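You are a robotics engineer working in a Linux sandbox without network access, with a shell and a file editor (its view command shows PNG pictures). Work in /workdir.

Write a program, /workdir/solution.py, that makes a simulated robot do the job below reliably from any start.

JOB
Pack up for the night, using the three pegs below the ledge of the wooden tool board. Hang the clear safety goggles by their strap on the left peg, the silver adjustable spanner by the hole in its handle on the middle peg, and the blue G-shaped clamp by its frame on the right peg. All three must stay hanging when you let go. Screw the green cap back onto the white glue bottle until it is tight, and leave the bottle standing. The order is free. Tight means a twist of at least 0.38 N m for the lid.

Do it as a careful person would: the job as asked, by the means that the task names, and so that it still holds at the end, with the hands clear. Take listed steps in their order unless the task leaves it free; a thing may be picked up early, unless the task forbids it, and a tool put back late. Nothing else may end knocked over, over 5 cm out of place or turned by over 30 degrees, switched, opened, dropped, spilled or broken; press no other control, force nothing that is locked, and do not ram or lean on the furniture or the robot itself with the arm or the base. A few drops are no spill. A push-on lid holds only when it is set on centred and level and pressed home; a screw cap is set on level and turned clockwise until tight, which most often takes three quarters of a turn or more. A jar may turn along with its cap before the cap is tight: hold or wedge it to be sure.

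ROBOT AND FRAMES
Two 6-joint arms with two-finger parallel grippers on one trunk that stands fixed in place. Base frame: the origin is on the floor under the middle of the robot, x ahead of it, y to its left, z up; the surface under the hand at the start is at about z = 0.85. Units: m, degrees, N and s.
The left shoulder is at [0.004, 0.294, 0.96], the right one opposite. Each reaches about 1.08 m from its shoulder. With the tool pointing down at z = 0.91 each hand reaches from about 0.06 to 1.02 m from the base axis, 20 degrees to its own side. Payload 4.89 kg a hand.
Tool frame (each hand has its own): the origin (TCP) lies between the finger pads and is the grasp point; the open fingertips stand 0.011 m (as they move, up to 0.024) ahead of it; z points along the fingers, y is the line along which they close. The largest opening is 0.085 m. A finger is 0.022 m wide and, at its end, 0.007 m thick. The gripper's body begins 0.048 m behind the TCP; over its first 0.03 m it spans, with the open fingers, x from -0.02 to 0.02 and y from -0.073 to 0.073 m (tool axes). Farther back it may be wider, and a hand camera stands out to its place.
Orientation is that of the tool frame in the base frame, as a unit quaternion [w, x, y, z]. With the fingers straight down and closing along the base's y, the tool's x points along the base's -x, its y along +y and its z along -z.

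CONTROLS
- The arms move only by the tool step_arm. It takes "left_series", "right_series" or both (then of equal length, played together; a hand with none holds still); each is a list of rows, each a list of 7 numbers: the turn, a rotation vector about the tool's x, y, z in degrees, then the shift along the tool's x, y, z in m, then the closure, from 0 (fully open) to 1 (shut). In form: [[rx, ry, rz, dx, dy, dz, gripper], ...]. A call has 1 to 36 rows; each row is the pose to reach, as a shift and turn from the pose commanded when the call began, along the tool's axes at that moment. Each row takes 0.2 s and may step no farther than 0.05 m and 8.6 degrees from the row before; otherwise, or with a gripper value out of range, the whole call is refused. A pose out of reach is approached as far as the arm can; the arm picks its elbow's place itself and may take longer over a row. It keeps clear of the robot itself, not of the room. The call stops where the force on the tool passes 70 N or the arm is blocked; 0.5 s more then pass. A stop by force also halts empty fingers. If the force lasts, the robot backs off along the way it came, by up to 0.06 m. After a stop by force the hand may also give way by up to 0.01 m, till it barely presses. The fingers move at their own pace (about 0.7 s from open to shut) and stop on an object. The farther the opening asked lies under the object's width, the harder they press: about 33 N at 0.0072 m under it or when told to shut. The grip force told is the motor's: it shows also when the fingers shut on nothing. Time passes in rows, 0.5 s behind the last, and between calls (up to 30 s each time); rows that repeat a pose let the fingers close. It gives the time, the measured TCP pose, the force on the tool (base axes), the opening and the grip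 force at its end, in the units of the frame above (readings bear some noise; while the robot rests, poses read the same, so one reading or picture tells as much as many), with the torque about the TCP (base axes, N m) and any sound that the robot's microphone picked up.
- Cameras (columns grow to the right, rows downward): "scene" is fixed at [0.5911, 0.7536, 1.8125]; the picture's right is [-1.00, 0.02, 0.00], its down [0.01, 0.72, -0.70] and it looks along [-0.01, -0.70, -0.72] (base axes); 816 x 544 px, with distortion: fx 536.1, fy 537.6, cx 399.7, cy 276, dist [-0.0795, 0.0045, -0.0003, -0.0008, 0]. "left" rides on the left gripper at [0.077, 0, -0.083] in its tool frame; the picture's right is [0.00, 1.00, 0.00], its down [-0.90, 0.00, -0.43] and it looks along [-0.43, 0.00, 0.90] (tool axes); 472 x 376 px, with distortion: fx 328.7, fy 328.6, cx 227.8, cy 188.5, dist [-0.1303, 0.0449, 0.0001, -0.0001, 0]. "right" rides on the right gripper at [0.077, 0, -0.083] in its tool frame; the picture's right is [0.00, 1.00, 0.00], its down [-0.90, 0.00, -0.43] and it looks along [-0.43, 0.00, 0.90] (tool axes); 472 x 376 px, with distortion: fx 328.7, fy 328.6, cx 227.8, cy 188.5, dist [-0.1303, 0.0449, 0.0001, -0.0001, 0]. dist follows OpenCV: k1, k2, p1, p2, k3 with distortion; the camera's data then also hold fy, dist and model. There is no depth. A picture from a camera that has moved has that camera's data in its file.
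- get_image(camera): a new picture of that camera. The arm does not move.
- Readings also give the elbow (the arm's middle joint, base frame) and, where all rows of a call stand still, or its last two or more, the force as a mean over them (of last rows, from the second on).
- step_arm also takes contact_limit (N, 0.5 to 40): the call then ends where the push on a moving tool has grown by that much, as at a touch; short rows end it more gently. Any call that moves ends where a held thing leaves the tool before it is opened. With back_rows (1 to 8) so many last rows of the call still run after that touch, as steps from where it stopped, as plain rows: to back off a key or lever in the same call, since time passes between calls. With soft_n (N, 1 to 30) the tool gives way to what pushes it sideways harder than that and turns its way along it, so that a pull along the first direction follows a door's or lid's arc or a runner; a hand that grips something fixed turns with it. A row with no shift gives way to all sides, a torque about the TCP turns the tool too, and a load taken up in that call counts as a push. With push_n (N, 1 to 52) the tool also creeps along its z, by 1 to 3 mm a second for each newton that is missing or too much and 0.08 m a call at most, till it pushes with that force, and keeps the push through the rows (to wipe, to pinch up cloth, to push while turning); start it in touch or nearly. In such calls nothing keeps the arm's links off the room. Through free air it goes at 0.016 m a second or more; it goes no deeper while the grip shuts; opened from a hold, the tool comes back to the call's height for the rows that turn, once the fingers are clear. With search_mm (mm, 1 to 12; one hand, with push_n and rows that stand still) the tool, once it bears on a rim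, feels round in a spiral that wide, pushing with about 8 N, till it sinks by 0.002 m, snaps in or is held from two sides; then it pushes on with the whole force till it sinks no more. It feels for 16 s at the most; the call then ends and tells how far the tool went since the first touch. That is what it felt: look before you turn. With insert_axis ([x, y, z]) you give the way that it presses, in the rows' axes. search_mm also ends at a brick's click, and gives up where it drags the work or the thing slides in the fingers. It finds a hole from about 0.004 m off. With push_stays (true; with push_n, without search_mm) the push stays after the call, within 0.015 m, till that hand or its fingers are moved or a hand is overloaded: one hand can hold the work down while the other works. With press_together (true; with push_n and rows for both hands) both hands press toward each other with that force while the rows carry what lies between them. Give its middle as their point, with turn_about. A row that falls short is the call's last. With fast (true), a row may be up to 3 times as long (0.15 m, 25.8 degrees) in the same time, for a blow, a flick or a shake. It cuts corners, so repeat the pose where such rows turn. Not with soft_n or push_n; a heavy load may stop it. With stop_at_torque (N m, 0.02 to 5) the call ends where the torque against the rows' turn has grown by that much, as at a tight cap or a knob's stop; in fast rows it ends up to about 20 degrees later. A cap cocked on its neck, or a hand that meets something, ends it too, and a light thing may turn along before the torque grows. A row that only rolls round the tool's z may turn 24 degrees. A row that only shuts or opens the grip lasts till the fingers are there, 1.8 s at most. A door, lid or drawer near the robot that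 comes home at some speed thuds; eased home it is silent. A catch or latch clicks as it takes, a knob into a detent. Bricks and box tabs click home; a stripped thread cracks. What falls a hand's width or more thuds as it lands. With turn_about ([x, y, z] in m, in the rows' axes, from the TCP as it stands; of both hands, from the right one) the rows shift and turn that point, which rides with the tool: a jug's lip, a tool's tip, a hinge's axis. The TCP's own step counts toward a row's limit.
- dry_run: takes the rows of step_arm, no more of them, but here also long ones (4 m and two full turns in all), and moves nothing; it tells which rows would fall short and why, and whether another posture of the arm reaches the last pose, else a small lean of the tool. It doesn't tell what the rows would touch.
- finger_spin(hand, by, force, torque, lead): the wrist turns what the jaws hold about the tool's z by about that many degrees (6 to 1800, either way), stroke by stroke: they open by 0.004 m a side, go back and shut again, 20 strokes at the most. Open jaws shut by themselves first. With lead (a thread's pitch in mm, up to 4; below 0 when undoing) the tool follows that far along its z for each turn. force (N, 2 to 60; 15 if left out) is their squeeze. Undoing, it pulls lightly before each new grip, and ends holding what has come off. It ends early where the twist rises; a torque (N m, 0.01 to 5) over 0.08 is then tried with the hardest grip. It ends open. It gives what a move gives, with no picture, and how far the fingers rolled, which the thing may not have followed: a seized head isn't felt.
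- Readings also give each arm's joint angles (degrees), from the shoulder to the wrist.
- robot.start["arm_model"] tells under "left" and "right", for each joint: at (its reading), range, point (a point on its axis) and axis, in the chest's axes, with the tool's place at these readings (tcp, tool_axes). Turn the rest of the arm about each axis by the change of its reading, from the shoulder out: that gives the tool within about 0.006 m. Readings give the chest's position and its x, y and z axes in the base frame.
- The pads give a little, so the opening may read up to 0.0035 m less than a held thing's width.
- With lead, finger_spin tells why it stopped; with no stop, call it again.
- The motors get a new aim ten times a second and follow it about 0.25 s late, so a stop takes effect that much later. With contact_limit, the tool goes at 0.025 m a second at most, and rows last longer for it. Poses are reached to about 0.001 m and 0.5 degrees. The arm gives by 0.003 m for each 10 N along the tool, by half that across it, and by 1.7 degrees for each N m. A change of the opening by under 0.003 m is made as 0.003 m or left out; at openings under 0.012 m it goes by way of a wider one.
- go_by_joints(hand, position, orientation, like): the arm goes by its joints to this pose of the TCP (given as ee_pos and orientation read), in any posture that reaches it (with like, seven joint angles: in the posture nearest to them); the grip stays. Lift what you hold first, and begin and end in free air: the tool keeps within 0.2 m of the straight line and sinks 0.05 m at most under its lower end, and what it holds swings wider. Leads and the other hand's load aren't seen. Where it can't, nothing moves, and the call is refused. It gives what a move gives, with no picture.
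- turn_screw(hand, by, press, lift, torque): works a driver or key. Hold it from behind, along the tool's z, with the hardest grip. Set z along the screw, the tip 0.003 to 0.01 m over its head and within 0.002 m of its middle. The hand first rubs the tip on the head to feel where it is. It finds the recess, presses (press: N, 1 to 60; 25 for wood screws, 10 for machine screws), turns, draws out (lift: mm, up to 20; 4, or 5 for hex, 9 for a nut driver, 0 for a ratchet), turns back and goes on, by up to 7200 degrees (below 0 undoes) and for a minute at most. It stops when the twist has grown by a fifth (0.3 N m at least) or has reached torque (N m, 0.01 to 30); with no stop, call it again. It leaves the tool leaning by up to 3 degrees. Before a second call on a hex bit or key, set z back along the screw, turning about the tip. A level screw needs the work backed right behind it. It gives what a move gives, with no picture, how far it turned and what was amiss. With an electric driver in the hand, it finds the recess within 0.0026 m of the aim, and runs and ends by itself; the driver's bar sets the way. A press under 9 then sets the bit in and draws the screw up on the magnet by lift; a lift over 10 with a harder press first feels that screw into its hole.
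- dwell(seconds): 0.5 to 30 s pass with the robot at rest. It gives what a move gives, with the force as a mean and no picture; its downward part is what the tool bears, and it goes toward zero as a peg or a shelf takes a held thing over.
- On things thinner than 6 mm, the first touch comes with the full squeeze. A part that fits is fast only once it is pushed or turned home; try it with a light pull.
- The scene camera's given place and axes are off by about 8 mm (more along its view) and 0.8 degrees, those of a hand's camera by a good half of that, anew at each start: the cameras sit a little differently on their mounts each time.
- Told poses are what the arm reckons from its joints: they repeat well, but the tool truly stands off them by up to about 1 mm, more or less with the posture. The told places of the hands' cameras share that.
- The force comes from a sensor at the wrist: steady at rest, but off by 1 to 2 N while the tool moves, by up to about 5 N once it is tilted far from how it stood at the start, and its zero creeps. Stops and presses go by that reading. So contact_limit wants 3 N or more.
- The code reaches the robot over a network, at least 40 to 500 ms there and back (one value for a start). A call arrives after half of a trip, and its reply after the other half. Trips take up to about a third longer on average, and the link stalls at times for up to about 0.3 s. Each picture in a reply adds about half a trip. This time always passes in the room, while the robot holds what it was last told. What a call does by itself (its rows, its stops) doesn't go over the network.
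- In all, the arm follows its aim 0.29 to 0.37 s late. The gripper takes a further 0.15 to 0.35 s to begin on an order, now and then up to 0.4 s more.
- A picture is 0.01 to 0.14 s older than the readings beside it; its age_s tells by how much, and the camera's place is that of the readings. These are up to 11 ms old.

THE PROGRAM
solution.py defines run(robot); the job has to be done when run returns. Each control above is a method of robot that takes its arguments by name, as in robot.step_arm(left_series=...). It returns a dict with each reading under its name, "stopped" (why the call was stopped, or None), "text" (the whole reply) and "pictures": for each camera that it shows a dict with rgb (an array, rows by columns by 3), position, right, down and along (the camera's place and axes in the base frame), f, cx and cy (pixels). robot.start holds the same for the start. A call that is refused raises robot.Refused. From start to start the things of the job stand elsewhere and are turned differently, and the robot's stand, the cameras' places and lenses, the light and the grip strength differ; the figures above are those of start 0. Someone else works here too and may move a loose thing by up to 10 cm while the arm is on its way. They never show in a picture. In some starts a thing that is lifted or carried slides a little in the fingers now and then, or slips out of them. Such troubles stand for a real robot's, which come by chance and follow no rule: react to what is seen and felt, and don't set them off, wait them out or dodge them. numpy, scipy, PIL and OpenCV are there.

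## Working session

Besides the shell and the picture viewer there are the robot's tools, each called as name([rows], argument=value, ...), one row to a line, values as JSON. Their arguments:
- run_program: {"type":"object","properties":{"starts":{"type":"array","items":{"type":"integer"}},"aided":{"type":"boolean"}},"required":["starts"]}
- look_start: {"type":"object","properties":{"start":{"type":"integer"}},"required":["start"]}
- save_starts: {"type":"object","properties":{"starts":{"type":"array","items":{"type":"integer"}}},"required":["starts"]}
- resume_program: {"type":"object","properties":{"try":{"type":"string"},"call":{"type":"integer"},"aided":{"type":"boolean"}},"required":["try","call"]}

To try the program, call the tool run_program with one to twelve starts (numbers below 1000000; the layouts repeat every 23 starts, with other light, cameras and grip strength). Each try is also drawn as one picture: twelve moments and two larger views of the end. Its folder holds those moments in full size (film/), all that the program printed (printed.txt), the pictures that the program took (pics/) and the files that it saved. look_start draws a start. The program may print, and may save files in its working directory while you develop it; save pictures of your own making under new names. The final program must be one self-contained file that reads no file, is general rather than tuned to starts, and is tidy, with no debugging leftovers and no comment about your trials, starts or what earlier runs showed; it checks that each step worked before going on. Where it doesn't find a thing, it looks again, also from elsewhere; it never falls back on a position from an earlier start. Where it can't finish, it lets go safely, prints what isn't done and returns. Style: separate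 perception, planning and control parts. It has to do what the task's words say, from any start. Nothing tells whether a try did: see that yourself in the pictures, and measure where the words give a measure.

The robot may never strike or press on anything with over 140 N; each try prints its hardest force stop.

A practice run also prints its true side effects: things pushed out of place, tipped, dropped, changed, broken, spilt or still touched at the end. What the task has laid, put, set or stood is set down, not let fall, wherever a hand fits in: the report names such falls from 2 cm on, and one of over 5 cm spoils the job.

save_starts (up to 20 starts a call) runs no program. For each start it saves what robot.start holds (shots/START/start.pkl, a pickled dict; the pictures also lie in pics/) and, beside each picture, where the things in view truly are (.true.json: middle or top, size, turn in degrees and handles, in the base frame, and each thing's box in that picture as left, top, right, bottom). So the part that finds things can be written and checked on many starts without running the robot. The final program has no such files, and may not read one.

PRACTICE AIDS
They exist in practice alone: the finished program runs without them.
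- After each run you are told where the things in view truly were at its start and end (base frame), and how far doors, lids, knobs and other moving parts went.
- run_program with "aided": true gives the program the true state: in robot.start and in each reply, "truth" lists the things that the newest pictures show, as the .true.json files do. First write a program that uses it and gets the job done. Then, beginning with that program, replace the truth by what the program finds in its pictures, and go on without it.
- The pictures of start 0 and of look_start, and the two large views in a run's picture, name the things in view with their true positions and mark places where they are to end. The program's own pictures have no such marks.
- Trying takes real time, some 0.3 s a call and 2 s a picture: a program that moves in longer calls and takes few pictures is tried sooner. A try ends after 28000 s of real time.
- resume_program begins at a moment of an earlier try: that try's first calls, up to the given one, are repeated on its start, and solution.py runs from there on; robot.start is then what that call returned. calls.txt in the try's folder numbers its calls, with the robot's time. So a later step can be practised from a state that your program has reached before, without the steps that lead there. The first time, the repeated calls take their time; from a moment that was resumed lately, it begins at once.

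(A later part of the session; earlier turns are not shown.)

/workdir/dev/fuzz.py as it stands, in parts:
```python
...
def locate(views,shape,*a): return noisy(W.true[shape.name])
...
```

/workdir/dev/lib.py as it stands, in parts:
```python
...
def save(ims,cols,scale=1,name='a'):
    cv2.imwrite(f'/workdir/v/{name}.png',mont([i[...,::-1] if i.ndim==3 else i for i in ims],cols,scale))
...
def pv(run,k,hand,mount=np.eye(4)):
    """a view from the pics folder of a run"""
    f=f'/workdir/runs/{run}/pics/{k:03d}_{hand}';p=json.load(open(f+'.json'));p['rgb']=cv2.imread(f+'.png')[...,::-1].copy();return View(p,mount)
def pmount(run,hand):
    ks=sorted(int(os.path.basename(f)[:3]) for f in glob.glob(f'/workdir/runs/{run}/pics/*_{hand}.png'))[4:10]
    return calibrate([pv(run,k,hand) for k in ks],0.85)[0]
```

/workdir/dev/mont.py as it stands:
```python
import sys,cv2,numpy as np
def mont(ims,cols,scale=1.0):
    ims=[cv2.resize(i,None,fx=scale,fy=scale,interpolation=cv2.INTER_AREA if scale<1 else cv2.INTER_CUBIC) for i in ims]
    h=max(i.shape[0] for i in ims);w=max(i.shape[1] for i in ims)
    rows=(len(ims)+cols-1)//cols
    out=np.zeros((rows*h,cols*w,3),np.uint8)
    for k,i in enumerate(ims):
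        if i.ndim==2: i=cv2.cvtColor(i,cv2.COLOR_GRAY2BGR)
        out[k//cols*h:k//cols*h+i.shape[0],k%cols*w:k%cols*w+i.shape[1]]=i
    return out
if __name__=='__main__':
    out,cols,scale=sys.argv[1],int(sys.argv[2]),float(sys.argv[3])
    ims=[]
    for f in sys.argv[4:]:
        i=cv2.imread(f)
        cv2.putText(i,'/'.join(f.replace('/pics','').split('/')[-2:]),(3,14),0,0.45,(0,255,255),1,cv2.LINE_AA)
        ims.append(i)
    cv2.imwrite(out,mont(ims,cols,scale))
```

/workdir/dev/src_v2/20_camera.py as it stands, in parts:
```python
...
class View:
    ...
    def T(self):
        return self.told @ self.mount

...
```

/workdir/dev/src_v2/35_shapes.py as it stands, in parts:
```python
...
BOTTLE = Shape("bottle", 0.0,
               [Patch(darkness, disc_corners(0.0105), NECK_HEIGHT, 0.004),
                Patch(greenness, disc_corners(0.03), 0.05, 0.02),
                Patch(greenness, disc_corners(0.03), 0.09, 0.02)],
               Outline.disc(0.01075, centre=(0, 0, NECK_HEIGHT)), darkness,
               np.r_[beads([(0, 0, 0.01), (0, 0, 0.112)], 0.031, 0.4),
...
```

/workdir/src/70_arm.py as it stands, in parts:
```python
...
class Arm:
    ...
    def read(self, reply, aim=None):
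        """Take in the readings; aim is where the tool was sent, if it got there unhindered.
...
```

run_program(starts=[3288,3312,3336,3360,3384,3408,3432,3456,3480,3504,3528])

```text
start 3288: the program ran to its end; ended at 535 s after 241 calls; force stops 0; side effects: none; picture: runs/054_start3288/film.png
truly, at the start (base frame, m): g clamp middle [0.327, -0.345, 0.863], turned 7.0 degrees; right peg top [0.96, -0.3, 1.229], turned -90.0 degrees; adjustable spanner middle [0.378, -0.095, 0.858], turned -89.0 degrees; middle peg top [0.96, -0.05, 1.229], turned -90.0 degrees; safety goggles middle [0.31, 0.266, 0.887], turned 57.0 degrees; left peg top [0.96, 0.2, 1.229], turned -90.0 degrees; glue bottle middle [0.258, -0.137, 0.934], turned -68.0 degrees
truly, at the end (base frame, m): g clamp middle [0.954, -0.306, 1.154], turned -103.0 degrees; right peg top [0.96, -0.3, 1.229], turned -90.0 degrees; adjustable spanner middle [0.947, -0.049, 1.132], turned 140.0 degrees; middle peg top [0.96, -0.05, 1.229], turned -90.0 degrees; safety goggles middle [0.951, 0.2, 1.151], turned -102.0 degrees; left peg top [0.96, 0.2, 1.229], turned -90.0 degrees; glue bottle middle [0.258, -0.137, 0.934], turned -71.0 degrees; drill feed lever middle [0.674, 0.622, 1.376], turned to -0.0 degrees (shut 0.0, open 100.0); drill guard middle [0.602, 0.702, 1.189], turned to 0.0 degrees (shut 0.0, open 100.0); drill quill middle [0.65, 0.7, 1.284], slid to -0.0 (shut 0.0, open 0.06); drill chuck middle [0.65, 0.7, 1.192], turned to 0.0 degrees (shut 0.0, open 360.0); oak rail middle [0.52, -0.5, 0.865], turned -97.0 degrees; lid middle [0.258, -0.137, 1.014], turned 161.0 degrees; walnut board middle [0.55, -0.24, 0.861], turned -82.0 degrees; glue brush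 middle [0.62, -0.48, 0.857], turned -90.0 degrees; walnut block middle [0.43, 0.58, 0.867], turned -96.0 degrees
truly, parts that move: right dowel slides from 0 (shut) to 14 (open) mm: 0 at the start, 0 to 0 on the way, 0 at the end; drill feed lever turns from 0 (shut) to 100 (open) degrees: -0 at the start, -0 to -0 on the way, -0 at the end; left dowel slides from 0 (shut) to 14 (open) mm: 0 at the start, 0 to 0 on the way, 0 at the end; drill guard turns from 0 (shut) to 100 (open) degrees: 0 at the start, 0 to 0 on the way, 0 at the end; drill chuck turns from 0 (shut) to 360 (open) degrees: 0 at the start, 0 to 0 on the way, 0 at the end; drill quill slides from 0 (shut) to 60 (open) mm: -0 at the start, -0 to -0 on the way, -0 at the end; left bench drawer slides from 0 (shut) to 360 (open) mm: 0 at the start, 0 to 0 on the way, 0 at the end; middle bench drawer slides from 0 (shut) to 360 (open) mm: 0 at the start, 0 to 0 on the way, 0 at the end
Setback: the clamp slipped out of the fingers.
The cap is tightened to 0.57 N m.
Done.

start 3312: the program ran to its end; ended at 405 s after 202 calls; force stops 0; side effects: none; picture: runs/054_start3312/film.png
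truly, at the start (base frame, m): g clamp middle [0.372, -0.392, 0.863], turned -3.0 degrees; right peg top [1.01, -0.2, 1.229], turned -90.0 degrees; adjustable spanner middle [0.34, -0.013, 0.858], turned -9.0 degrees; middle peg top [1.01, 0.05, 1.229], turned -90.0 degrees; safety goggles middle [0.344, 0.216, 0.887], turned -92.0 degrees; left peg top [1.01, 0.3, 1.229], turned -90.0 degrees; glue bottle middle [0.439, -0.282, 0.934], turned -25.0 degrees
truly, at the end (base frame, m): g clamp middle [1.008, -0.206, 1.154], turned -105.0 degrees; right peg top [1.01, -0.2, 1.229], turned -90.0 degrees; adjustable spanner middle [0.999, 0.051, 1.132], turned -157.0 degrees; middle peg top [1.01, 0.05, 1.229], turned -90.0 degrees; safety goggles middle [1.001, 0.302, 1.152], turned -104.0 degrees; left peg top [1.01, 0.3, 1.229], turned -90.0 degrees; glue bottle middle [0.439, -0.282, 0.934], turned -25.0 degrees; lid middle [0.439, -0.282, 1.014], turned 83.0 degrees; oak rail middle [0.57, -0.4, 0.865], turned -97.0 degrees; dowelled rail middle [0.62, 0.43, 0.87], turned -90.0 degrees; glue brush middle [0.67, -0.38, 0.857], turned -90.0 degrees; drill feed lever middle [0.724, 0.722, 1.376], turned to -0.0 degrees (shut 0.0, open 100.0); wood shaving middle [0.54, -0.6, 0.852], turned -128.0 degrees; drill guard middle [0.652, 0.802, 1.189], turned to 0.0 degrees (shut 0.0, open 100.0)
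truly, parts that move: right dowel slides from 0 (shut) to 14 (open) mm: 0 at the start, 0 to 0 on the way, 0 at the end; left dowel slides from 0 (shut) to 14 (open) mm: 0 at the start, 0 to 0 on the way, 0 at the end; drill feed lever turns from 0 (shut) to 100 (open) degrees: -0 at the start, -0 to -0 on the way, -0 at the end; drill guard turns from 0 (shut) to 100 (open) degrees: 0 at the start, 0 to 0 on the way, 0 at the end; middle bench drawer slides from 0 (shut) to 360 (open) mm: 0 at the start, 0 to 0 on the way, 0 at the end; drill chuck turns from 0 (shut) to 360 (open) degrees: 0 at the start, 0 to 0 on the way, 0 at the end; drill quill slides from 0 (shut) to 60 (open) mm: -0 at the start, -0 to -0 on the way, -0 at the end
The cap is tightened to 0.56 N m.
Done.

start 3336: the program ran to its end; ended at 482 s after 216 calls; force stops 0; side effects: none; picture: runs/054_start3336/film.png
truly, at the start (base frame, m): g clamp middle [0.417, -0.41, 0.863], turned 171.0 degrees; right peg top [1.01, -0.2, 1.229], turned -90.0 degrees; adjustable spanner middle [0.43, -0.02, 0.858], turned -90.0 degrees; middle peg top [1.01, 0.05, 1.229], turned -90.0 degrees; safety goggles middle [0.351, 0.278, 0.887], turned 47.0 degrees; left peg top [1.01, 0.3, 1.229], turned -90.0 degrees; glue bottle middle [0.476, -0.211, 0.934], turned -93.0 degrees; lid middle [0.33, -0.15, 0.858], turned -90.0 degrees
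truly, at the end (base frame, m): g clamp middle [1.006, -0.206, 1.154], turned -98.0 degrees; right peg top [1.01, -0.2, 1.229], turned -90.0 degrees; adjustable spanner middle [1.0, 0.05, 1.132], turned -168.0 degrees; middle peg top [1.01, 0.05, 1.229], turned -90.0 degrees; safety goggles middle [1.001, 0.3, 1.151], turned -100.0 degrees; left peg top [1.01, 0.3, 1.229], turned -90.0 degrees; glue bottle middle [0.478, -0.212, 0.934], turned -92.0 degrees; lid middle [0.478, -0.212, 1.014], turned -42.0 degrees; oak rail middle [0.57, -0.4, 0.865], turned -97.0 degrees; dowelled rail middle [0.62, 0.43, 0.87], turned -90.0 degrees; glue brush middle [0.67, -0.38, 0.857], turned -90.0 degrees; drill feed lever middle [0.724, 0.722, 1.376], turned to -0.0 degrees (shut 0.0, open 100.0); wood shaving middle [0.54, -0.6, 0.852], turned -128.0 degrees; drill guard middle [0.652, 0.802, 1.189], turned to 0.0 degrees (shut 0.0, open 100.0)
truly, parts that move: right dowel slides from 0 (shut) to 14 (open) mm: 0 at the start, 0 to 0 on the way, 0 at the end; left dowel slides from 0 (shut) to 14 (open) mm: 0 at the start, 0 to 0 on the way, 0 at the end; drill feed lever turns from 0 (shut) to 100 (open) degrees: -0 at the start, -0 to -0 on the way, -0 at the end; drill guard turns from 0 (shut) to 100 (open) degrees: 0 at the start, 0 to 0 on the way, 0 at the end; drill chuck turns from 0 (shut) to 360 (open) degrees: 0 at the start, 0 to 0 on the way, 0 at the end; drill quill slides from 0 (shut) to 60 (open) mm: -0 at the start, -0 to -0 on the way, -0 at the end; middle bench drawer slides from 0 (shut) to 360 (open) mm: 0 at the start, 0 to 0 on the way, 0 at the end
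The cap is tightened to 0.57 N m.
Done.

start 3360: the program ran to its end; ended at 461 s after 221 calls; force stops 0; side effects: none; picture: runs/054_start3360/film.png
truly, at the start (base frame, m): g clamp middle [0.383, -0.392, 0.863], turned 100.0 degrees; right peg top [1.01, -0.25, 1.229], turned -90.0 degrees; adjustable spanner middle [0.454, -0.076, 0.858], turned 83.0 degrees; middle peg top [1.01, 0.0, 1.229], turned -90.0 degrees; safety goggles middle [0.371, 0.279, 0.887], turned 102.0 degrees; left peg top [1.01, 0.25, 1.229], turned -90.0 degrees; glue bottle middle [0.342, -0.097, 0.934], turned 62.0 degrees
truly, at the end (base frame, m): g clamp middle [1.006, -0.256, 1.154], turned -99.0 degrees; right peg top [1.01, -0.25, 1.229], turned -90.0 degrees; adjustable spanner middle [1.0, 0.001, 1.132], turned 147.0 degrees; middle peg top [1.01, 0.0, 1.229], turned -90.0 degrees; safety goggles middle [1.005, 0.25, 1.15], turned -91.0 degrees; left peg top [1.01, 0.25, 1.229], turned -90.0 degrees; glue bottle middle [0.324, -0.094, 0.934], turned 62.0 degrees; left dowel middle [0.62, 0.45, 0.898], slid to 0.0 (shut 0.0, open 0.014); drill stop button middle [0.634, 0.734, 1.325], slid to -0.0 (shut 0.0, open 0.004); oak rail middle [0.57, -0.45, 0.865], turned -97.0 degrees; drill feed lever middle [0.724, 0.672, 1.376], turned to -0.0 degrees (shut 0.0, open 100.0); dowelled rail middle [0.62, 0.38, 0.87], turned -90.0 degrees; drill guard middle [0.652, 0.752, 1.189], turned to 0.0 degrees (shut 0.0, open 100.0); lid middle [0.324, -0.094, 1.014], turned 175.0 degrees; drill start button middle [0.634, 0.766, 1.325], slid to -0.0 (shut 0.0, open 0.004); drill quill middle [0.7, 0.75, 1.284], slid to -0.0 (shut 0.0, open 0.06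)
truly, parts that move: right dowel slides from 0 (shut) to 14 (open) mm: 0 at the start, 0 to 0 on the way, 0 at the end; left dowel slides from 0 (shut) to 14 (open) mm: 0 at the start, 0 to 0 on the way, 0 at the end; drill stop button slides from 0 (shut) to 4 (open) mm: -0 at the start, -0 to -0 on the way, -0 at the end; drill feed lever turns from 0 (shut) to 100 (open) degrees: -0 at the start, -0 to -0 on the way, -0 at the end; drill guard turns from 0 (shut) to 100 (open) degrees: 0 at the start, 0 to 0 on the way, 0 at the end; drill start button slides from 0 (shut) to 4 (open) mm: -0 at the start, -0 to -0 on the way, -0 at the end; drill quill slides from 0 (shut) to 60 (open) mm: -0 at the start, -0 to -0 on the way, -0 at the end; left bench drawer slides from 0 (shut) to 360 (open) mm: 0 at the start, 0 to 0 on the way, 0 at the end
The cap is tightened to 0.54 N m.
Done.

start 3384: the program ran to its end; ended at 503 s after 242 calls; force stops 0; side effects: none; picture: runs/054_start3384/film.png
truly, at the start (base frame, m): g clamp middle [0.385, -0.311, 0.863], turned 135.0 degrees; right peg top [1.06, -0.2, 1.229], turned -90.0 degrees; adjustable spanner middle [0.436, 0.027, 0.858], turned -3.0 degrees; middle peg top [1.06, 0.05, 1.229], turned -90.0 degrees; safety goggles middle [0.392, 0.319, 0.887], turned 81.0 degrees; left peg top [1.06, 0.3, 1.229], turned -90.0 degrees; glue bottle middle [0.416, -0.063, 0.934], turned 151.0 degrees
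truly, at the end (base frame, m): g clamp middle [1.056, -0.206, 1.154], turned -100.0 degrees; right peg top [1.06, -0.2, 1.229], turned -90.0 degrees; adjustable spanner middle [1.046, 0.05, 1.132], turned -154.0 degrees; middle peg top [1.06, 0.05, 1.229], turned -90.0 degrees; safety goggles middle [1.053, 0.3, 1.151], turned -93.0 degrees; left peg top [1.06, 0.3, 1.229], turned -90.0 degrees; glue bottle middle [0.496, -0.106, 0.934], turned 149.0 degrees; lid middle [0.496, -0.106, 1.014], turned -122.0 degrees; oak rail middle [0.62, -0.4, 0.865], turned -97.0 degrees; dowelled rail middle [0.67, 0.43, 0.87], turned -90.0 degrees; ash offcut middle [0.365, 0.59, 0.862], turned -60.0 degrees; walnut offcut middle [0.43, 0.62, 0.862], turned -90.0 degrees; drill stop button middle [0.685, 0.784, 1.325], slid to -0.0 (shut 0.0, open 0.004); glue brush middle [0.72, -0.38, 0.857], turned -90.0 degrees; wood shaving middle [0.59, -0.6, 0.852], turned -128.0 degrees
truly, parts that move: right dowel slides from 0 (shut) to 14 (open) mm: 0 at the start, 0 to 0 on the way, 0 at the end; drill stop button slides from 0 (shut) to 4 (open) mm: -0 at the start, -0 to -0 on the way, -0 at the end; drill feed lever turns from 0 (shut) to 100 (open) degrees: -0 at the start, -0 to -0 on the way, -0 at the end; drill guard turns from 0 (shut) to 100 (open) degrees: 0 at the start, 0 to 0 on the way, 0 at the end; drill chuck turns from 0 (shut) to 360 (open) degrees: 0 at the start, 0 to 0 on the way, 0 at the end; right bench drawer slides from 0 (shut) to 360 (open) mm: 0 at the start, 0 to 0 on the way, 0 at the end; middle bench drawer slides from 0 (shut) to 360 (open) mm: 0 at the start, 0 to 0 on the way, 0 at the end
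The cap is tightened to 0.57 N m.
Done.

start 3408: the program ran to its end; ended at 449 s after 224 calls; force stops 0; side effects: none; picture: runs/054_start3408/film.png
truly, at the start (base frame, m): g clamp middle [0.388, -0.41, 0.863], turned 119.0 degrees; right peg top [1.01, -0.25, 1.229], turned -90.0 degrees; adjustable spanner middle [0.431, -0.034, 0.858], turned -80.0 degrees; middle peg top [1.01, 0.0, 1.229], turned -90.0 degrees; safety goggles middle [0.357, 0.239, 0.887], turned -100.0 degrees; left peg top [1.01, 0.25, 1.229], turned -90.0 degrees; glue bottle middle [0.339, -0.055, 0.934], turned -93.0 degrees
truly, at the end (base frame, m): g clamp middle [1.008, -0.256, 1.154], turned -88.0 degrees; right peg top [1.01, -0.25, 1.229], turned -90.0 degrees; adjustable spanner middle [1.001, 0.002, 1.131], turned 146.0 degrees; middle peg top [1.01, 0.0, 1.229], turned -90.0 degrees; safety goggles middle [0.999, 0.251, 1.151], turned -104.0 degrees; left peg top [1.01, 0.25, 1.229], turned -90.0 degrees; glue bottle middle [0.32, -0.065, 0.934], turned -94.0 degrees; oak rail middle [0.57, -0.45, 0.865], turned -97.0 degrees; drill feed lever middle [0.724, 0.672, 1.376], turned to -0.0 degrees (shut 0.0, open 100.0); drill guard middle [0.652, 0.752, 1.189], turned to 0.0 degrees (shut 0.0, open 100.0); drill quill middle [0.7, 0.75, 1.284], slid to -0.0 (shut 0.0, open 0.06); drill chuck middle [0.7, 0.75, 1.192], turned to 0.0 degrees (shut 0.0, open 360.0); glue brush middle [0.67, -0.43, 0.857], turned -90.0 degrees; walnut offcut middle [0.38, 0.57, 0.862], turned -90.0 degrees; lid middle [0.32, -0.065, 1.014], turned 119.0 degrees; walnut board middle [0.6, -0.19, 0.861], turned -82.0 degrees
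truly, parts that move: right dowel slides from 0 (shut) to 14 (open) mm: 0 at the start, 0 to 0 on the way, 0 at the end; left dowel slides from 0 (shut) to 14 (open) mm: 0 at the start, 0 to 0 on the way, 0 at the end; drill feed lever turns from 0 (shut) to 100 (open) degrees: -0 at the start, -0 to -0 on the way, -0 at the end; drill guard turns from 0 (shut) to 100 (open) degrees: 0 at the start, 0 to 0 on the way, 0 at the end; drill chuck turns from 0 (shut) to 360 (open) degrees: 0 at the start, 0 to 0 on the way, 0 at the end; drill quill slides from 0 (shut) to 60 (open) mm: -0 at the start, -0 to -0 on the way, -0 at the end; middle bench drawer slides from 0 (shut) to 360 (open) mm: 0 at the start, 0 to 0 on the way, 0 at the end
The cap is tightened to 0.56 N m.
Done.

start 3432: the program ran to its end; ended at 556 s after 246 calls; force stops 0; side effects: none; picture: runs/054_start3432/film.png
truly, at the start (base frame, m): g clamp middle [0.39, -0.39, 0.863], turned 123.0 degrees; right peg top [1.01, -0.25, 1.229], turned -90.0 degrees; adjustable spanner middle [0.43, -0.07, 0.858], turned -90.0 degrees; middle peg top [1.01, 0.0, 1.229], turned -90.0 degrees; safety goggles middle [0.344, 0.163, 0.887], turned 83.0 degrees; left peg top [1.01, 0.25, 1.229], turned -90.0 degrees; glue bottle middle [0.48, -0.21, 0.934], turned -90.0 degrees; lid middle [0.33, -0.2, 0.858], turned -90.0 degrees
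truly, at the end (base frame, m): g clamp middle [1.008, -0.255, 1.154], turned -94.0 degrees; right peg top [1.01, -0.25, 1.229], turned -90.0 degrees; adjustable spanner middle [1.0, 0.0, 1.132], turned -155.0 degrees; middle peg top [1.01, 0.0, 1.229], turned -90.0 degrees; safety goggles middle [1.0, 0.25, 1.151], turned -103.0 degrees; left peg top [1.01, 0.25, 1.229], turned -90.0 degrees; glue bottle middle [0.479, -0.21, 0.934], turned -90.0 degrees; lid middle [0.479, -0.21, 1.014], turned -27.0 degrees; oak rail middle [0.57, -0.45, 0.865], turned -97.0 degrees; drill feed lever middle [0.724, 0.672, 1.376], turned to -0.0 degrees (shut 0.0, open 100.0); dowelled rail middle [0.62, 0.38, 0.87], turned -90.0 degrees; drill guard middle [0.652, 0.752, 1.189], turned to 0.0 degrees (shut 0.0, open 100.0); drill quill middle [0.7, 0.75, 1.284], slid to -0.0 (shut 0.0, open 0.06); drill chuck middle [0.7, 0.75, 1.192], turned to 0.0 degrees (shut 0.0, open 360.0); glue brush middle [0.67, -0.43, 0.857], turned -90.0 degrees; walnut board middle [0.6, -0.19, 0.861], turned -82.0 degrees
truly, parts that move: right dowel slides from 0 (shut) to 14 (open) mm: 0 at the start, 0 to 0 on the way, 0 at the end; left dowel slides from 0 (shut) to 14 (open) mm: 0 at the start, 0 to 0 on the way, 0 at the end; drill feed lever turns from 0 (shut) to 100 (open) degrees: -0 at the start, -0 to -0 on the way, -0 at the end; drill guard turns from 0 (shut) to 100 (open) degrees: 0 at the start, 0 to 0 on the way, 0 at the end; drill chuck turns from 0 (shut) to 360 (open) degrees: 0 at the start, 0 to 0 on the way, 0 at the end; drill quill slides from 0 (shut) to 60 (open) mm: -0 at the start, -0 to -0 on the way, -0 at the end; middle bench drawer slides from 0 (shut) to 360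 (open) mm: 0 at the start, 0 to 0 on the way, 0 at the end; left bench drawer slides from 0 (shut) to 360 (open) mm: 0 at the start, 0 to 0 on the way, 0 at the end
Setback: the clamp slipped out of the fingers.
Setback: the clamp slipped out of the fingers.
The cap is tightened to 0.56 N m.
Done.

start 3456: the program ran to its end; ended at 481 s after 221 calls; force stops 0; side effects: none; picture: runs/054_start3456/film.png
truly, at the start (base frame, m): g clamp middle [0.321, -0.343, 0.863], turned 48.0 degrees; right peg top [1.01, -0.25, 1.229], turned -90.0 degrees; adjustable spanner middle [0.393, -0.079, 0.858], turned 167.0 degrees; middle peg top [1.01, 0.0, 1.229], turned -90.0 degrees; safety goggles middle [0.322, 0.129, 0.887], turned 178.0 degrees; left peg top [1.01, 0.25, 1.229], turned -90.0 degrees; glue bottle middle [0.48, -0.21, 0.934], turned -90.0 degrees; lid middle [0.33, -0.2, 0.858], turned -90.0 degrees
truly, at the end (base frame, m): g clamp middle [1.014, -0.256, 1.154], turned -114.0 degrees; right peg top [1.01, -0.25, 1.229], turned -90.0 degrees; adjustable spanner middle [1.0, 0.002, 1.132], turned 131.0 degrees; middle peg top [1.01, 0.0, 1.229], turned -90.0 degrees; safety goggles middle [1.004, 0.249, 1.15], turned -95.0 degrees; left peg top [1.01, 0.25, 1.229], turned -90.0 degrees; glue bottle middle [0.48, -0.21, 0.934], turned -90.0 degrees; lid middle [0.48, -0.21, 1.014], turned -26.0 degrees; right dowel middle [0.62, 0.31, 0.898], slid to 0.0 (shut 0.0, open 0.014); oak rail middle [0.57, -0.45, 0.865], turned -97.0 degrees; drill feed lever middle [0.724, 0.672, 1.376], turned to -0.0 degrees (shut 0.0, open 100.0); dowelled rail middle [0.62, 0.38, 0.87], turned -90.0 degrees; drill guard middle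 [0.652, 0.752, 1.189], turned to 0.0 degrees (shut 0.0, open 100.0); drill quill middle [0.7, 0.75, 1.284], slid to -0.0 (shut 0.0, open 0.06); drill chuck middle [0.7, 0.75, 1.192], turned to 0.0 degrees (shut 0.0, open 360.0); glue brush middle [0.67, -0.43, 0.857], turned -90.0 degrees
truly, parts that move: right dowel slides from 0 (shut) to 14 (open) mm: 0 at the start, 0 to 0 on the way, 0 at the end; left dowel slides from 0 (shut) to 14 (open) mm: 0 at the start, 0 to 0 on the way, 0 at the end; drill feed lever turns from 0 (shut) to 100 (open) degrees: -0 at the start, -0 to -0 on the way, -0 at the end; drill guard turns from 0 (shut) to 100 (open) degrees: 0 at the start, 0 to 0 on the way, 0 at the end; drill chuck turns from 0 (shut) to 360 (open) degrees: 0 at the start, 0 to 0 on the way, 0 at the end; drill quill slides from 0 (shut) to 60 (open) mm: -0 at the start, -0 to -0 on the way, -0 at the end
The cap is tightened to 0.54 N m.
Done.

start 3480: the program ran to its end; ended at 435 s after 235 calls; force stops 0; side effects: none; picture: runs/054_start3480/film.png
truly, at the start (base frame, m): g clamp middle [0.316, -0.347, 0.863], turned 122.0 degrees; right peg top [0.96, -0.25, 1.229], turned -90.0 degrees; adjustable spanner middle [0.341, -0.01, 0.858], turned 34.0 degrees; middle peg top [0.96, 0.0, 1.229], turned -90.0 degrees; safety goggles middle [0.291, 0.269, 0.887], turned 165.0 degrees; left peg top [0.96, 0.25, 1.229], turned -90.0 degrees; glue bottle middle [0.376, -0.17, 0.934], turned -52.0 degrees; lid middle [0.28, -0.2, 0.858], turned -90.0 degrees
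truly, at the end (base frame, m): g clamp middle [0.957, -0.256, 1.154], turned -98.0 degrees; right peg top [0.96, -0.25, 1.229], turned -90.0 degrees; adjustable spanner middle [0.951, 0.001, 1.132], turned 150.0 degrees; middle peg top [0.96, 0.0, 1.229], turned -90.0 degrees; safety goggles middle [0.951, 0.249, 1.151], turned -100.0 degrees; left peg top [0.96, 0.25, 1.229], turned -90.0 degrees; glue bottle middle [0.398, -0.172, 0.934], turned -51.0 degrees; lid middle [0.398, -0.172, 1.014], turned -129.0 degrees; drill feed lever middle [0.674, 0.672, 1.376], turned to -0.0 degrees (shut 0.0, open 100.0); dowelled rail middle [0.57, 0.38, 0.87], turned -90.0 degrees; oak rail middle [0.52, -0.45, 0.865], turned -97.0 degrees; drill guard middle [0.602, 0.752, 1.189], turned to 0.0 degrees (shut 0.0, open 100.0); drill chuck middle [0.65, 0.75, 1.192], turned to 0.0 degrees (shut 0.0, open 360.0); drill quill middle [0.65, 0.75, 1.284], slid to -0.0 (shut 0.0, open 0.06); glue brush middle [0.62, -0.43, 0.857], turned -90.0 degrees; glue pot middle [0.7, -0.39, 0.873], turned -90.0 degrees
truly, parts that move: right dowel slides from 0 (shut) to 14 (open) mm: 0 at the start, 0 to 0 on the way, 0 at the end; left dowel slides from 0 (shut) to 14 (open) mm: 0 at the start, 0 to 0 on the way, 0 at the end; drill feed lever turns from 0 (shut) to 100 (open) degrees: -0 at the start, -0 to -0 on the way, -0 at the end; drill guard turns from 0 (shut) to 100 (open) degrees: 0 at the start, 0 to 0 on the way, 0 at the end; drill chuck turns from 0 (shut) to 360 (open) degrees: 0 at the start, 0 to 0 on the way, 0 at the end; drill quill slides from 0 (shut) to 60 (open) mm: -0 at the start, -0 to -0 on the way, -0 at the end; middle bench drawer slides from 0 (shut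) to 360 (open) mm: 0 at the start, 0 to 0 on the way, 0 at the end
The cap is tightened to 0.57 N m.
Done.

start 3504: the program ran to its end; ended at 537 s after 219 calls; force stops 0; side effects: none; picture: runs/054_start3504/film.png
truly, at the start (base frame, m): g clamp middle [0.408, -0.422, 0.863], turned 91.0 degrees; right peg top [1.01, -0.3, 1.229], turned -90.0 degrees; adjustable spanner middle [0.447, -0.134, 0.858], turned -112.0 degrees; middle peg top [1.01, -0.05, 1.229], turned -90.0 degrees; safety goggles middle [0.364, 0.188, 0.887], turned 5.0 degrees; left peg top [1.01, 0.2, 1.229], turned -90.0 degrees; glue bottle middle [0.325, -0.168, 0.934], turned -176.0 degrees
truly, at the end (base frame, m): g clamp middle [1.007, -0.306, 1.154], turned -99.0 degrees; right peg top [1.01, -0.3, 1.229], turned -90.0 degrees; adjustable spanner middle [0.998, -0.05, 1.132], turned -157.0 degrees; middle peg top [1.01, -0.05, 1.229], turned -90.0 degrees; safety goggles middle [1.0, 0.201, 1.151], turned -98.0 degrees; left peg top [1.01, 0.2, 1.229], turned -90.0 degrees; glue bottle middle [0.349, -0.132, 0.934], turned -176.0 degrees; drill stop button middle [0.635, 0.684, 1.325], slid to -0.0 (shut 0.0, open 0.004); drill guard middle [0.652, 0.702, 1.189], turned to 0.0 degrees (shut 0.0, open 100.0); drill feed lever middle [0.724, 0.622, 1.376], turned to -0.0 degrees (shut 0.0, open 100.0); lid middle [0.349, -0.132, 1.014], turned 167.0 degrees; drill quill middle [0.7, 0.7, 1.284], slid to -0.0 (shut 0.0, open 0.06); drill chuck middle [0.7, 0.7, 1.192], turned to 0.0 degrees (shut 0.0, open 360.0); oak rail middle [0.57, -0.5, 0.865], turned -97.0 degrees; dowelled rail middle [0.62, 0.33, 0.87], turned -90.0 degrees; walnut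 offcut middle [0.38, 0.52, 0.862], turned -90.0 degrees
truly, parts that move: right dowel slides from 0 (shut) to 14 (open) mm: 0 at the start, 0 to 0 on the way, 0 at the end; left dowel slides from 0 (shut) to 14 (open) mm: 0 at the start, 0 to 0 on the way, 0 at the end; drill feed lever turns from 0 (shut) to 100 (open) degrees: -0 at the start, -0 to -0 on the way, -0 at the end; drill stop button slides from 0 (shut) to 4 (open) mm: -0 at the start, -0 to -0 on the way, -0 at the end; drill guard turns from 0 (shut) to 100 (open) degrees: 0 at the start, 0 to 0 on the way, 0 at the end; drill chuck turns from 0 (shut) to 360 (open) degrees: 0 at the start, 0 to 0 on the way, 0 at the end; drill quill slides from 0 (shut) to 60 (open) mm: -0 at the start, -0 to -0 on the way, -0 at the end; middle bench drawer slides from 0 (shut) to 360 (open) mm: 0 at the start, 0 to 0 on the way, 0 at the end
The cap is tightened to 0.55 N m.
Done.

start 3528: the program ran to its end; ended at 421 s after 217 calls; force stops 0; side effects: none; picture: runs/054_start3528/film.png
truly, at the start (base frame, m): g clamp middle [0.345, -0.437, 0.863], turned -86.0 degrees; right peg top [1.01, -0.3, 1.229], turned -90.0 degrees; adjustable spanner middle [0.396, -0.067, 0.858], turned -143.0 degrees; middle peg top [1.01, -0.05, 1.229], turned -90.0 degrees; safety goggles middle [0.38, 0.195, 0.887], turned -26.0 degrees; left peg top [1.01, 0.2, 1.229], turned -90.0 degrees; glue bottle middle [0.48, -0.26, 0.934], turned -90.0 degrees
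truly, at the end (base frame, m): g clamp middle [1.004, -0.306, 1.154], turned -101.0 degrees; right peg top [1.01, -0.3, 1.229], turned -90.0 degrees; adjustable spanner middle [1.002, -0.05, 1.131], turned -146.0 degrees; middle peg top [1.01, -0.05, 1.229], turned -90.0 degrees; safety goggles middle [1.001, 0.201, 1.151], turned -102.0 degrees; left peg top [1.01, 0.2, 1.229], turned -90.0 degrees; glue bottle middle [0.48, -0.261, 0.934], turned -90.0 degrees; lid middle [0.48, -0.261, 1.014], turned -34.0 degrees; drill guard middle [0.652, 0.702, 1.189], turned to 0.0 degrees (shut 0.0, open 100.0); drill feed lever middle [0.724, 0.622, 1.376], turned to -0.0 degrees (shut 0.0, open 100.0); drill chuck middle [0.7, 0.7, 1.192], turned to 0.0 degrees (shut 0.0, open 360.0); drill quill middle [0.7, 0.7, 1.284], slid to -0.0 (shut 0.0, open 0.06); oak rail middle [0.57, -0.5, 0.865], turned -97.0 degrees; dowelled rail middle [0.62, 0.33, 0.87], turned -90.0 degrees; walnut offcut middle [0.38, 0.52, 0.862], turned -90.0 degrees; walnut block middle [0.48, 0.58, 0.867], turned -96.0 degrees
truly, parts that move: right dowel slides from 0 (shut) to 14 (open) mm: 0 at the start, 0 to 0 on the way, 0 at the end; left dowel slides from 0 (shut) to 14 (open) mm: 0 at the start, 0 to 0 on the way, 0 at the end; drill guard turns from 0 (shut) to 100 (open) degrees: 0 at the start, 0 to 0 on the way, 0 at the end; drill feed lever turns from 0 (shut) to 100 (open) degrees: -0 at the start, -0 to -0 on the way, -0 at the end; drill chuck turns from 0 (shut) to 360 (open) degrees: 0 at the start, 0 to 0 on the way, 0 at the end; drill quill slides from 0 (shut) to 60 (open) mm: -0 at the start, -0 to -0 on the way, -0 at the end
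The cap is tightened to 0.55 N m.
Done.
```

```bash
cd /workdir && cmp solution.py dev/final_v4.py && cmp solution.py runs/054_start3384/solution.py && cmp solution.py runs/050_start3000/solution.py && echo "solution.py is the file that was run"; grep -cE "DEV|Recorder|open\(|pickle|truth" solution.py; grep -n "def plan_bottle_place" -A24 solution.py; echo; ls -d runs/050_* runs/054_* | wc -l; cat runs/050_*/printed.txt runs/054_*/printed.txt | sort | uniq -c; grep -l slipped runs/050_*/printed.txt runs/054_*/printed.txt
```

```text
solution.py is the file that was run
0
1156:def plan_bottle_place(room, blocked):
1157-    """The nearest free place for the bottle that is out of the way of the balls in blocked."""
1158-    bottle, others = room.things["bottle"], room.balls(but=["bottle"])
1159-    best = None
1160-    for distance, yaw in itertools.product((0.02, 0.03, 0.045, 0.07, 0.1), range(0, 360, 15)):
1161-        place = bottle.T[:3, 3] + distance * heading(yaw)
1162-        way = np.linspace(bottle.T[:3, 3], place, 5)[2:]
1163-        balls = [placed(pose(p=point), BOTTLE.balls) for point in way]
1164-        margin = min(apart(balls[-1], blocked) - PICK_MARGIN, *(apart(b, others) for b in balls))
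1165-        worth = min(margin, 0.015) - 0.1 * distance - (distance > 0.05) * 0.008
1166-        if margin > 0.004 and 0.48 < room.before_pegs(place) < 0.675:
1167-            if best is None or worth > best[0]:
1168-                best = worth, place
1169-    if best is None:
1170-        raise Setback("there is no free place to set the bottle aside")
1171-    return best[1]
1172-
1173-
1174-# ======================================================================================
1175-# Control: one arm
1176-# ======================================================================================
1177-
1178-@dataclass
1179-class Load:
1180-    """A thing in the fingers."""

23
     23 Done.
      3 Setback: the clamp slipped out of the fingers.
      2 Setback: the goggles slipped out of the fingers.
      1 Setback: the spanner slipped out of the fingers.
      2 Setback: the spanner's hole did not go onto the peg.
      5 The cap is tightened to 0.54 N m.
      4 The cap is tightened to 0.55 N m.
      4 The cap is tightened to 0.56 N m.
      6 The cap is tightened to 0.57 N m.
      1 The cap is tightened to 0.58 N m.
      2 The cap is tightened to 0.59 N m.
      1 The cap is tightened to 0.60 N m.
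runs/050_start3072/printed.txt
runs/050_start3192/printed.txt
runs/054_start3288/printed.txt
runs/054_start3432/printed.txt
```

View /workdir/runs/054_start3384/film.png

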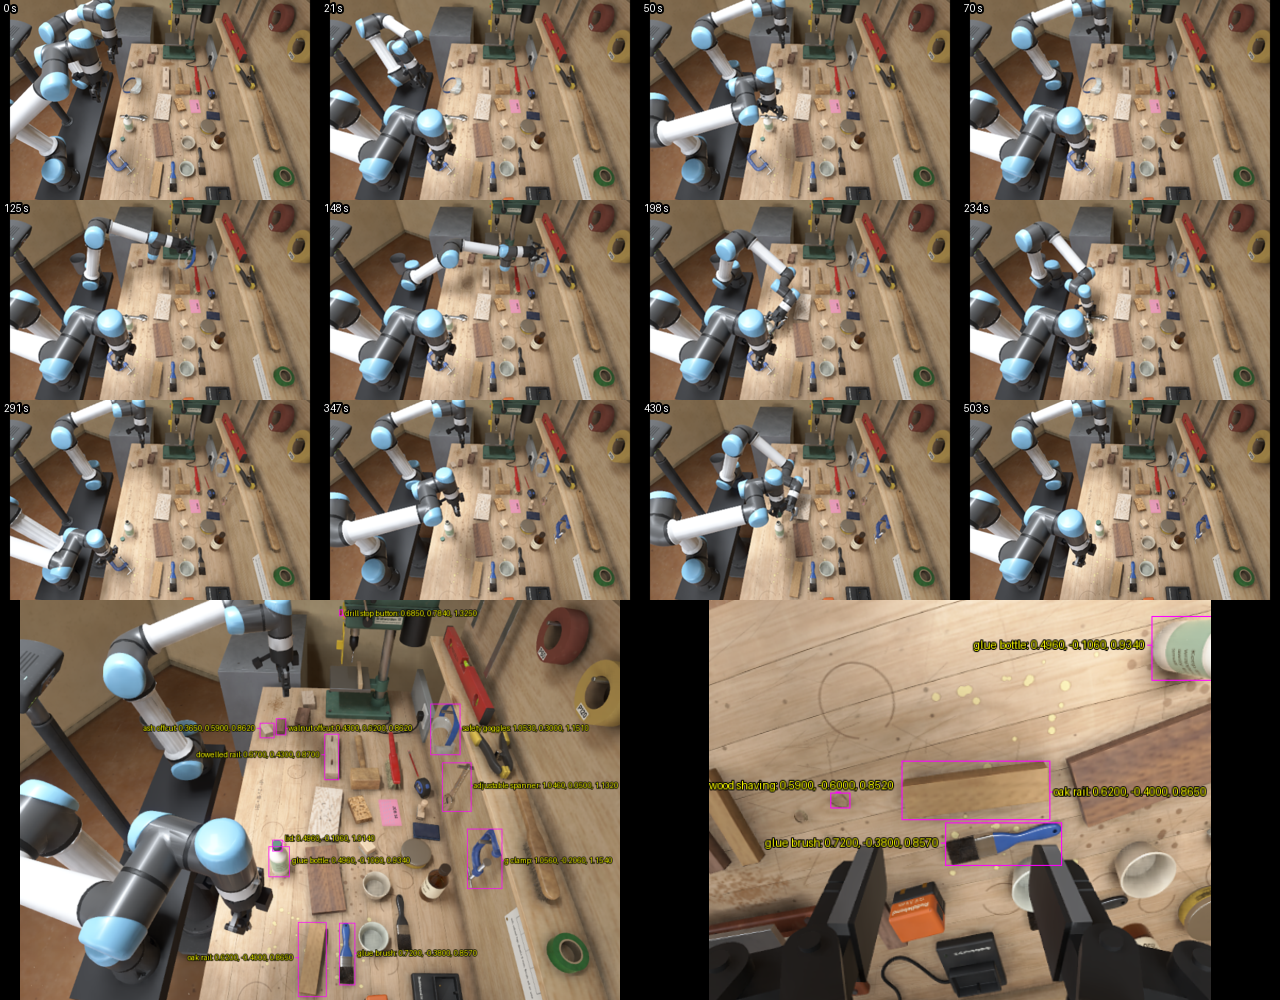

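```bash
cd /workdir && python3 -c "
exec(open('dev/lib.py').read())
run='054_start3384'
m={h:pmount(run,h) for h in ('left','right')}
ims=[]
for f in sorted(glob.glob(f'runs/{run}/pics/*.png')):
    k,h=os.path.basename(f)[:-4].split('_'); k=int(k)
    if k<60 or h=='scene': continue
    v=pv(run,k,h,m[h])
    if v.tool[2,2]>-0.9 or v.tool[2,3]<1.08: continue
    s=locate([v],BOTTLE,0.85,(0.3,-0.25),(0.6,0.05))
    print(k,h,'tool',np.round(v.tool[:3,3],3),'bottle',np.round(s.T[:2,3],3),round(s.score,2))
    if k>195:
        im=v.rgb.copy(); cv2.putText(im,str(k),(5,30),0,1,(255,0,0),2); ims.append(im)
save(ims[:12],4,0.7)
"
```

```text
94 left tool [ 0.435 -0.064  1.148] bottle [ 0.416 -0.063] 1.09
98 right tool [ 0.435 -0.069  1.143] bottle [ 0.415 -0.063] 1.22
101 right tool [ 0.435 -0.069  1.144] bottle [ 0.415 -0.063] 1.21
104 right tool [ 0.435 -0.069  1.144] bottle [ 0.415 -0.063] 1.18
118 left tool [ 0.449 -0.101  1.144] bottle [ 0.427 -0.106] 1.07
122 left tool [0.411 0.027 1.119] bottle [ 0.427 -0.107] 0.85
165 right tool [ 0.35  -0.331  1.12 ] bottle [ 0.382 -0.199] 0.29
199 right tool [ 0.447 -0.106  1.145] bottle [ 0.426 -0.106] 1.18
200 right tool [ 0.448 -0.106  1.145] bottle [ 0.426 -0.106] 1.19
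203 right tool [ 0.448 -0.106  1.145] bottle [ 0.426 -0.106] 1.2
205 right tool [ 0.448 -0.106  1.145] bottle [ 0.426 -0.106] 1.16
219 right tool [ 0.516 -0.112  1.144] bottle [ 0.496 -0.106] 1.22
222 right tool [ 0.38  -0.15   1.119] bottle [ 0.358 -0.174] 0.69
238 right tool [ 0.51  -0.121  1.144] bottle [ 0.496 -0.106] 1.2
242 right tool [ 0.51  -0.121  1.144] bottle [ 0.496 -0.106] 1.2
244 right tool [ 0.51  -0.121  1.144] bottle [ 0.496 -0.106] 1.17
249 right tool [ 0.496 -0.106  1.093] bottle [ 0.496 -0.106] 1.03
253 right tool [ 0.496 -0.106  1.093] bottle [ 0.402 -0.115] 0.35
278 right tool [ 0.516 -0.111  1.132] bottle [ 0.499 -0.11 ] 0.74
```

View /workdir/v/a.png

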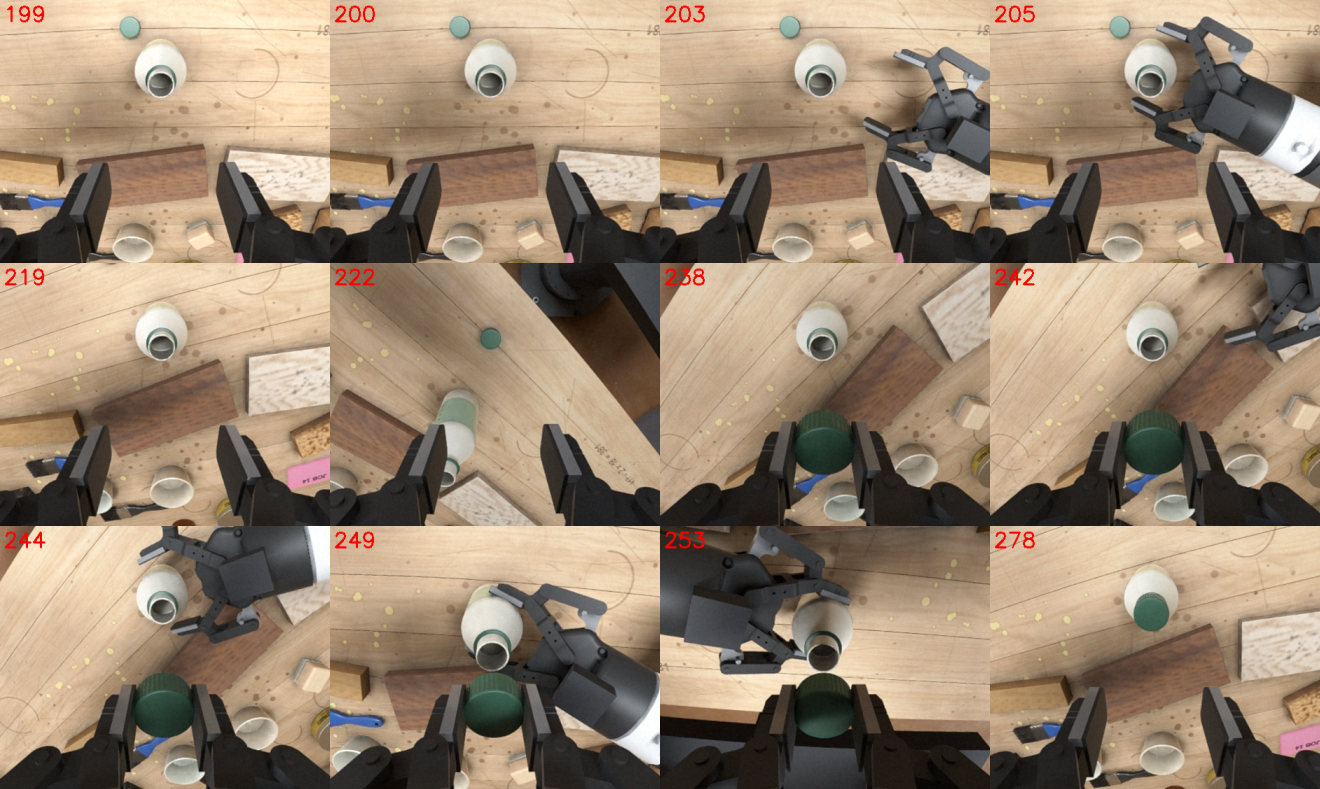

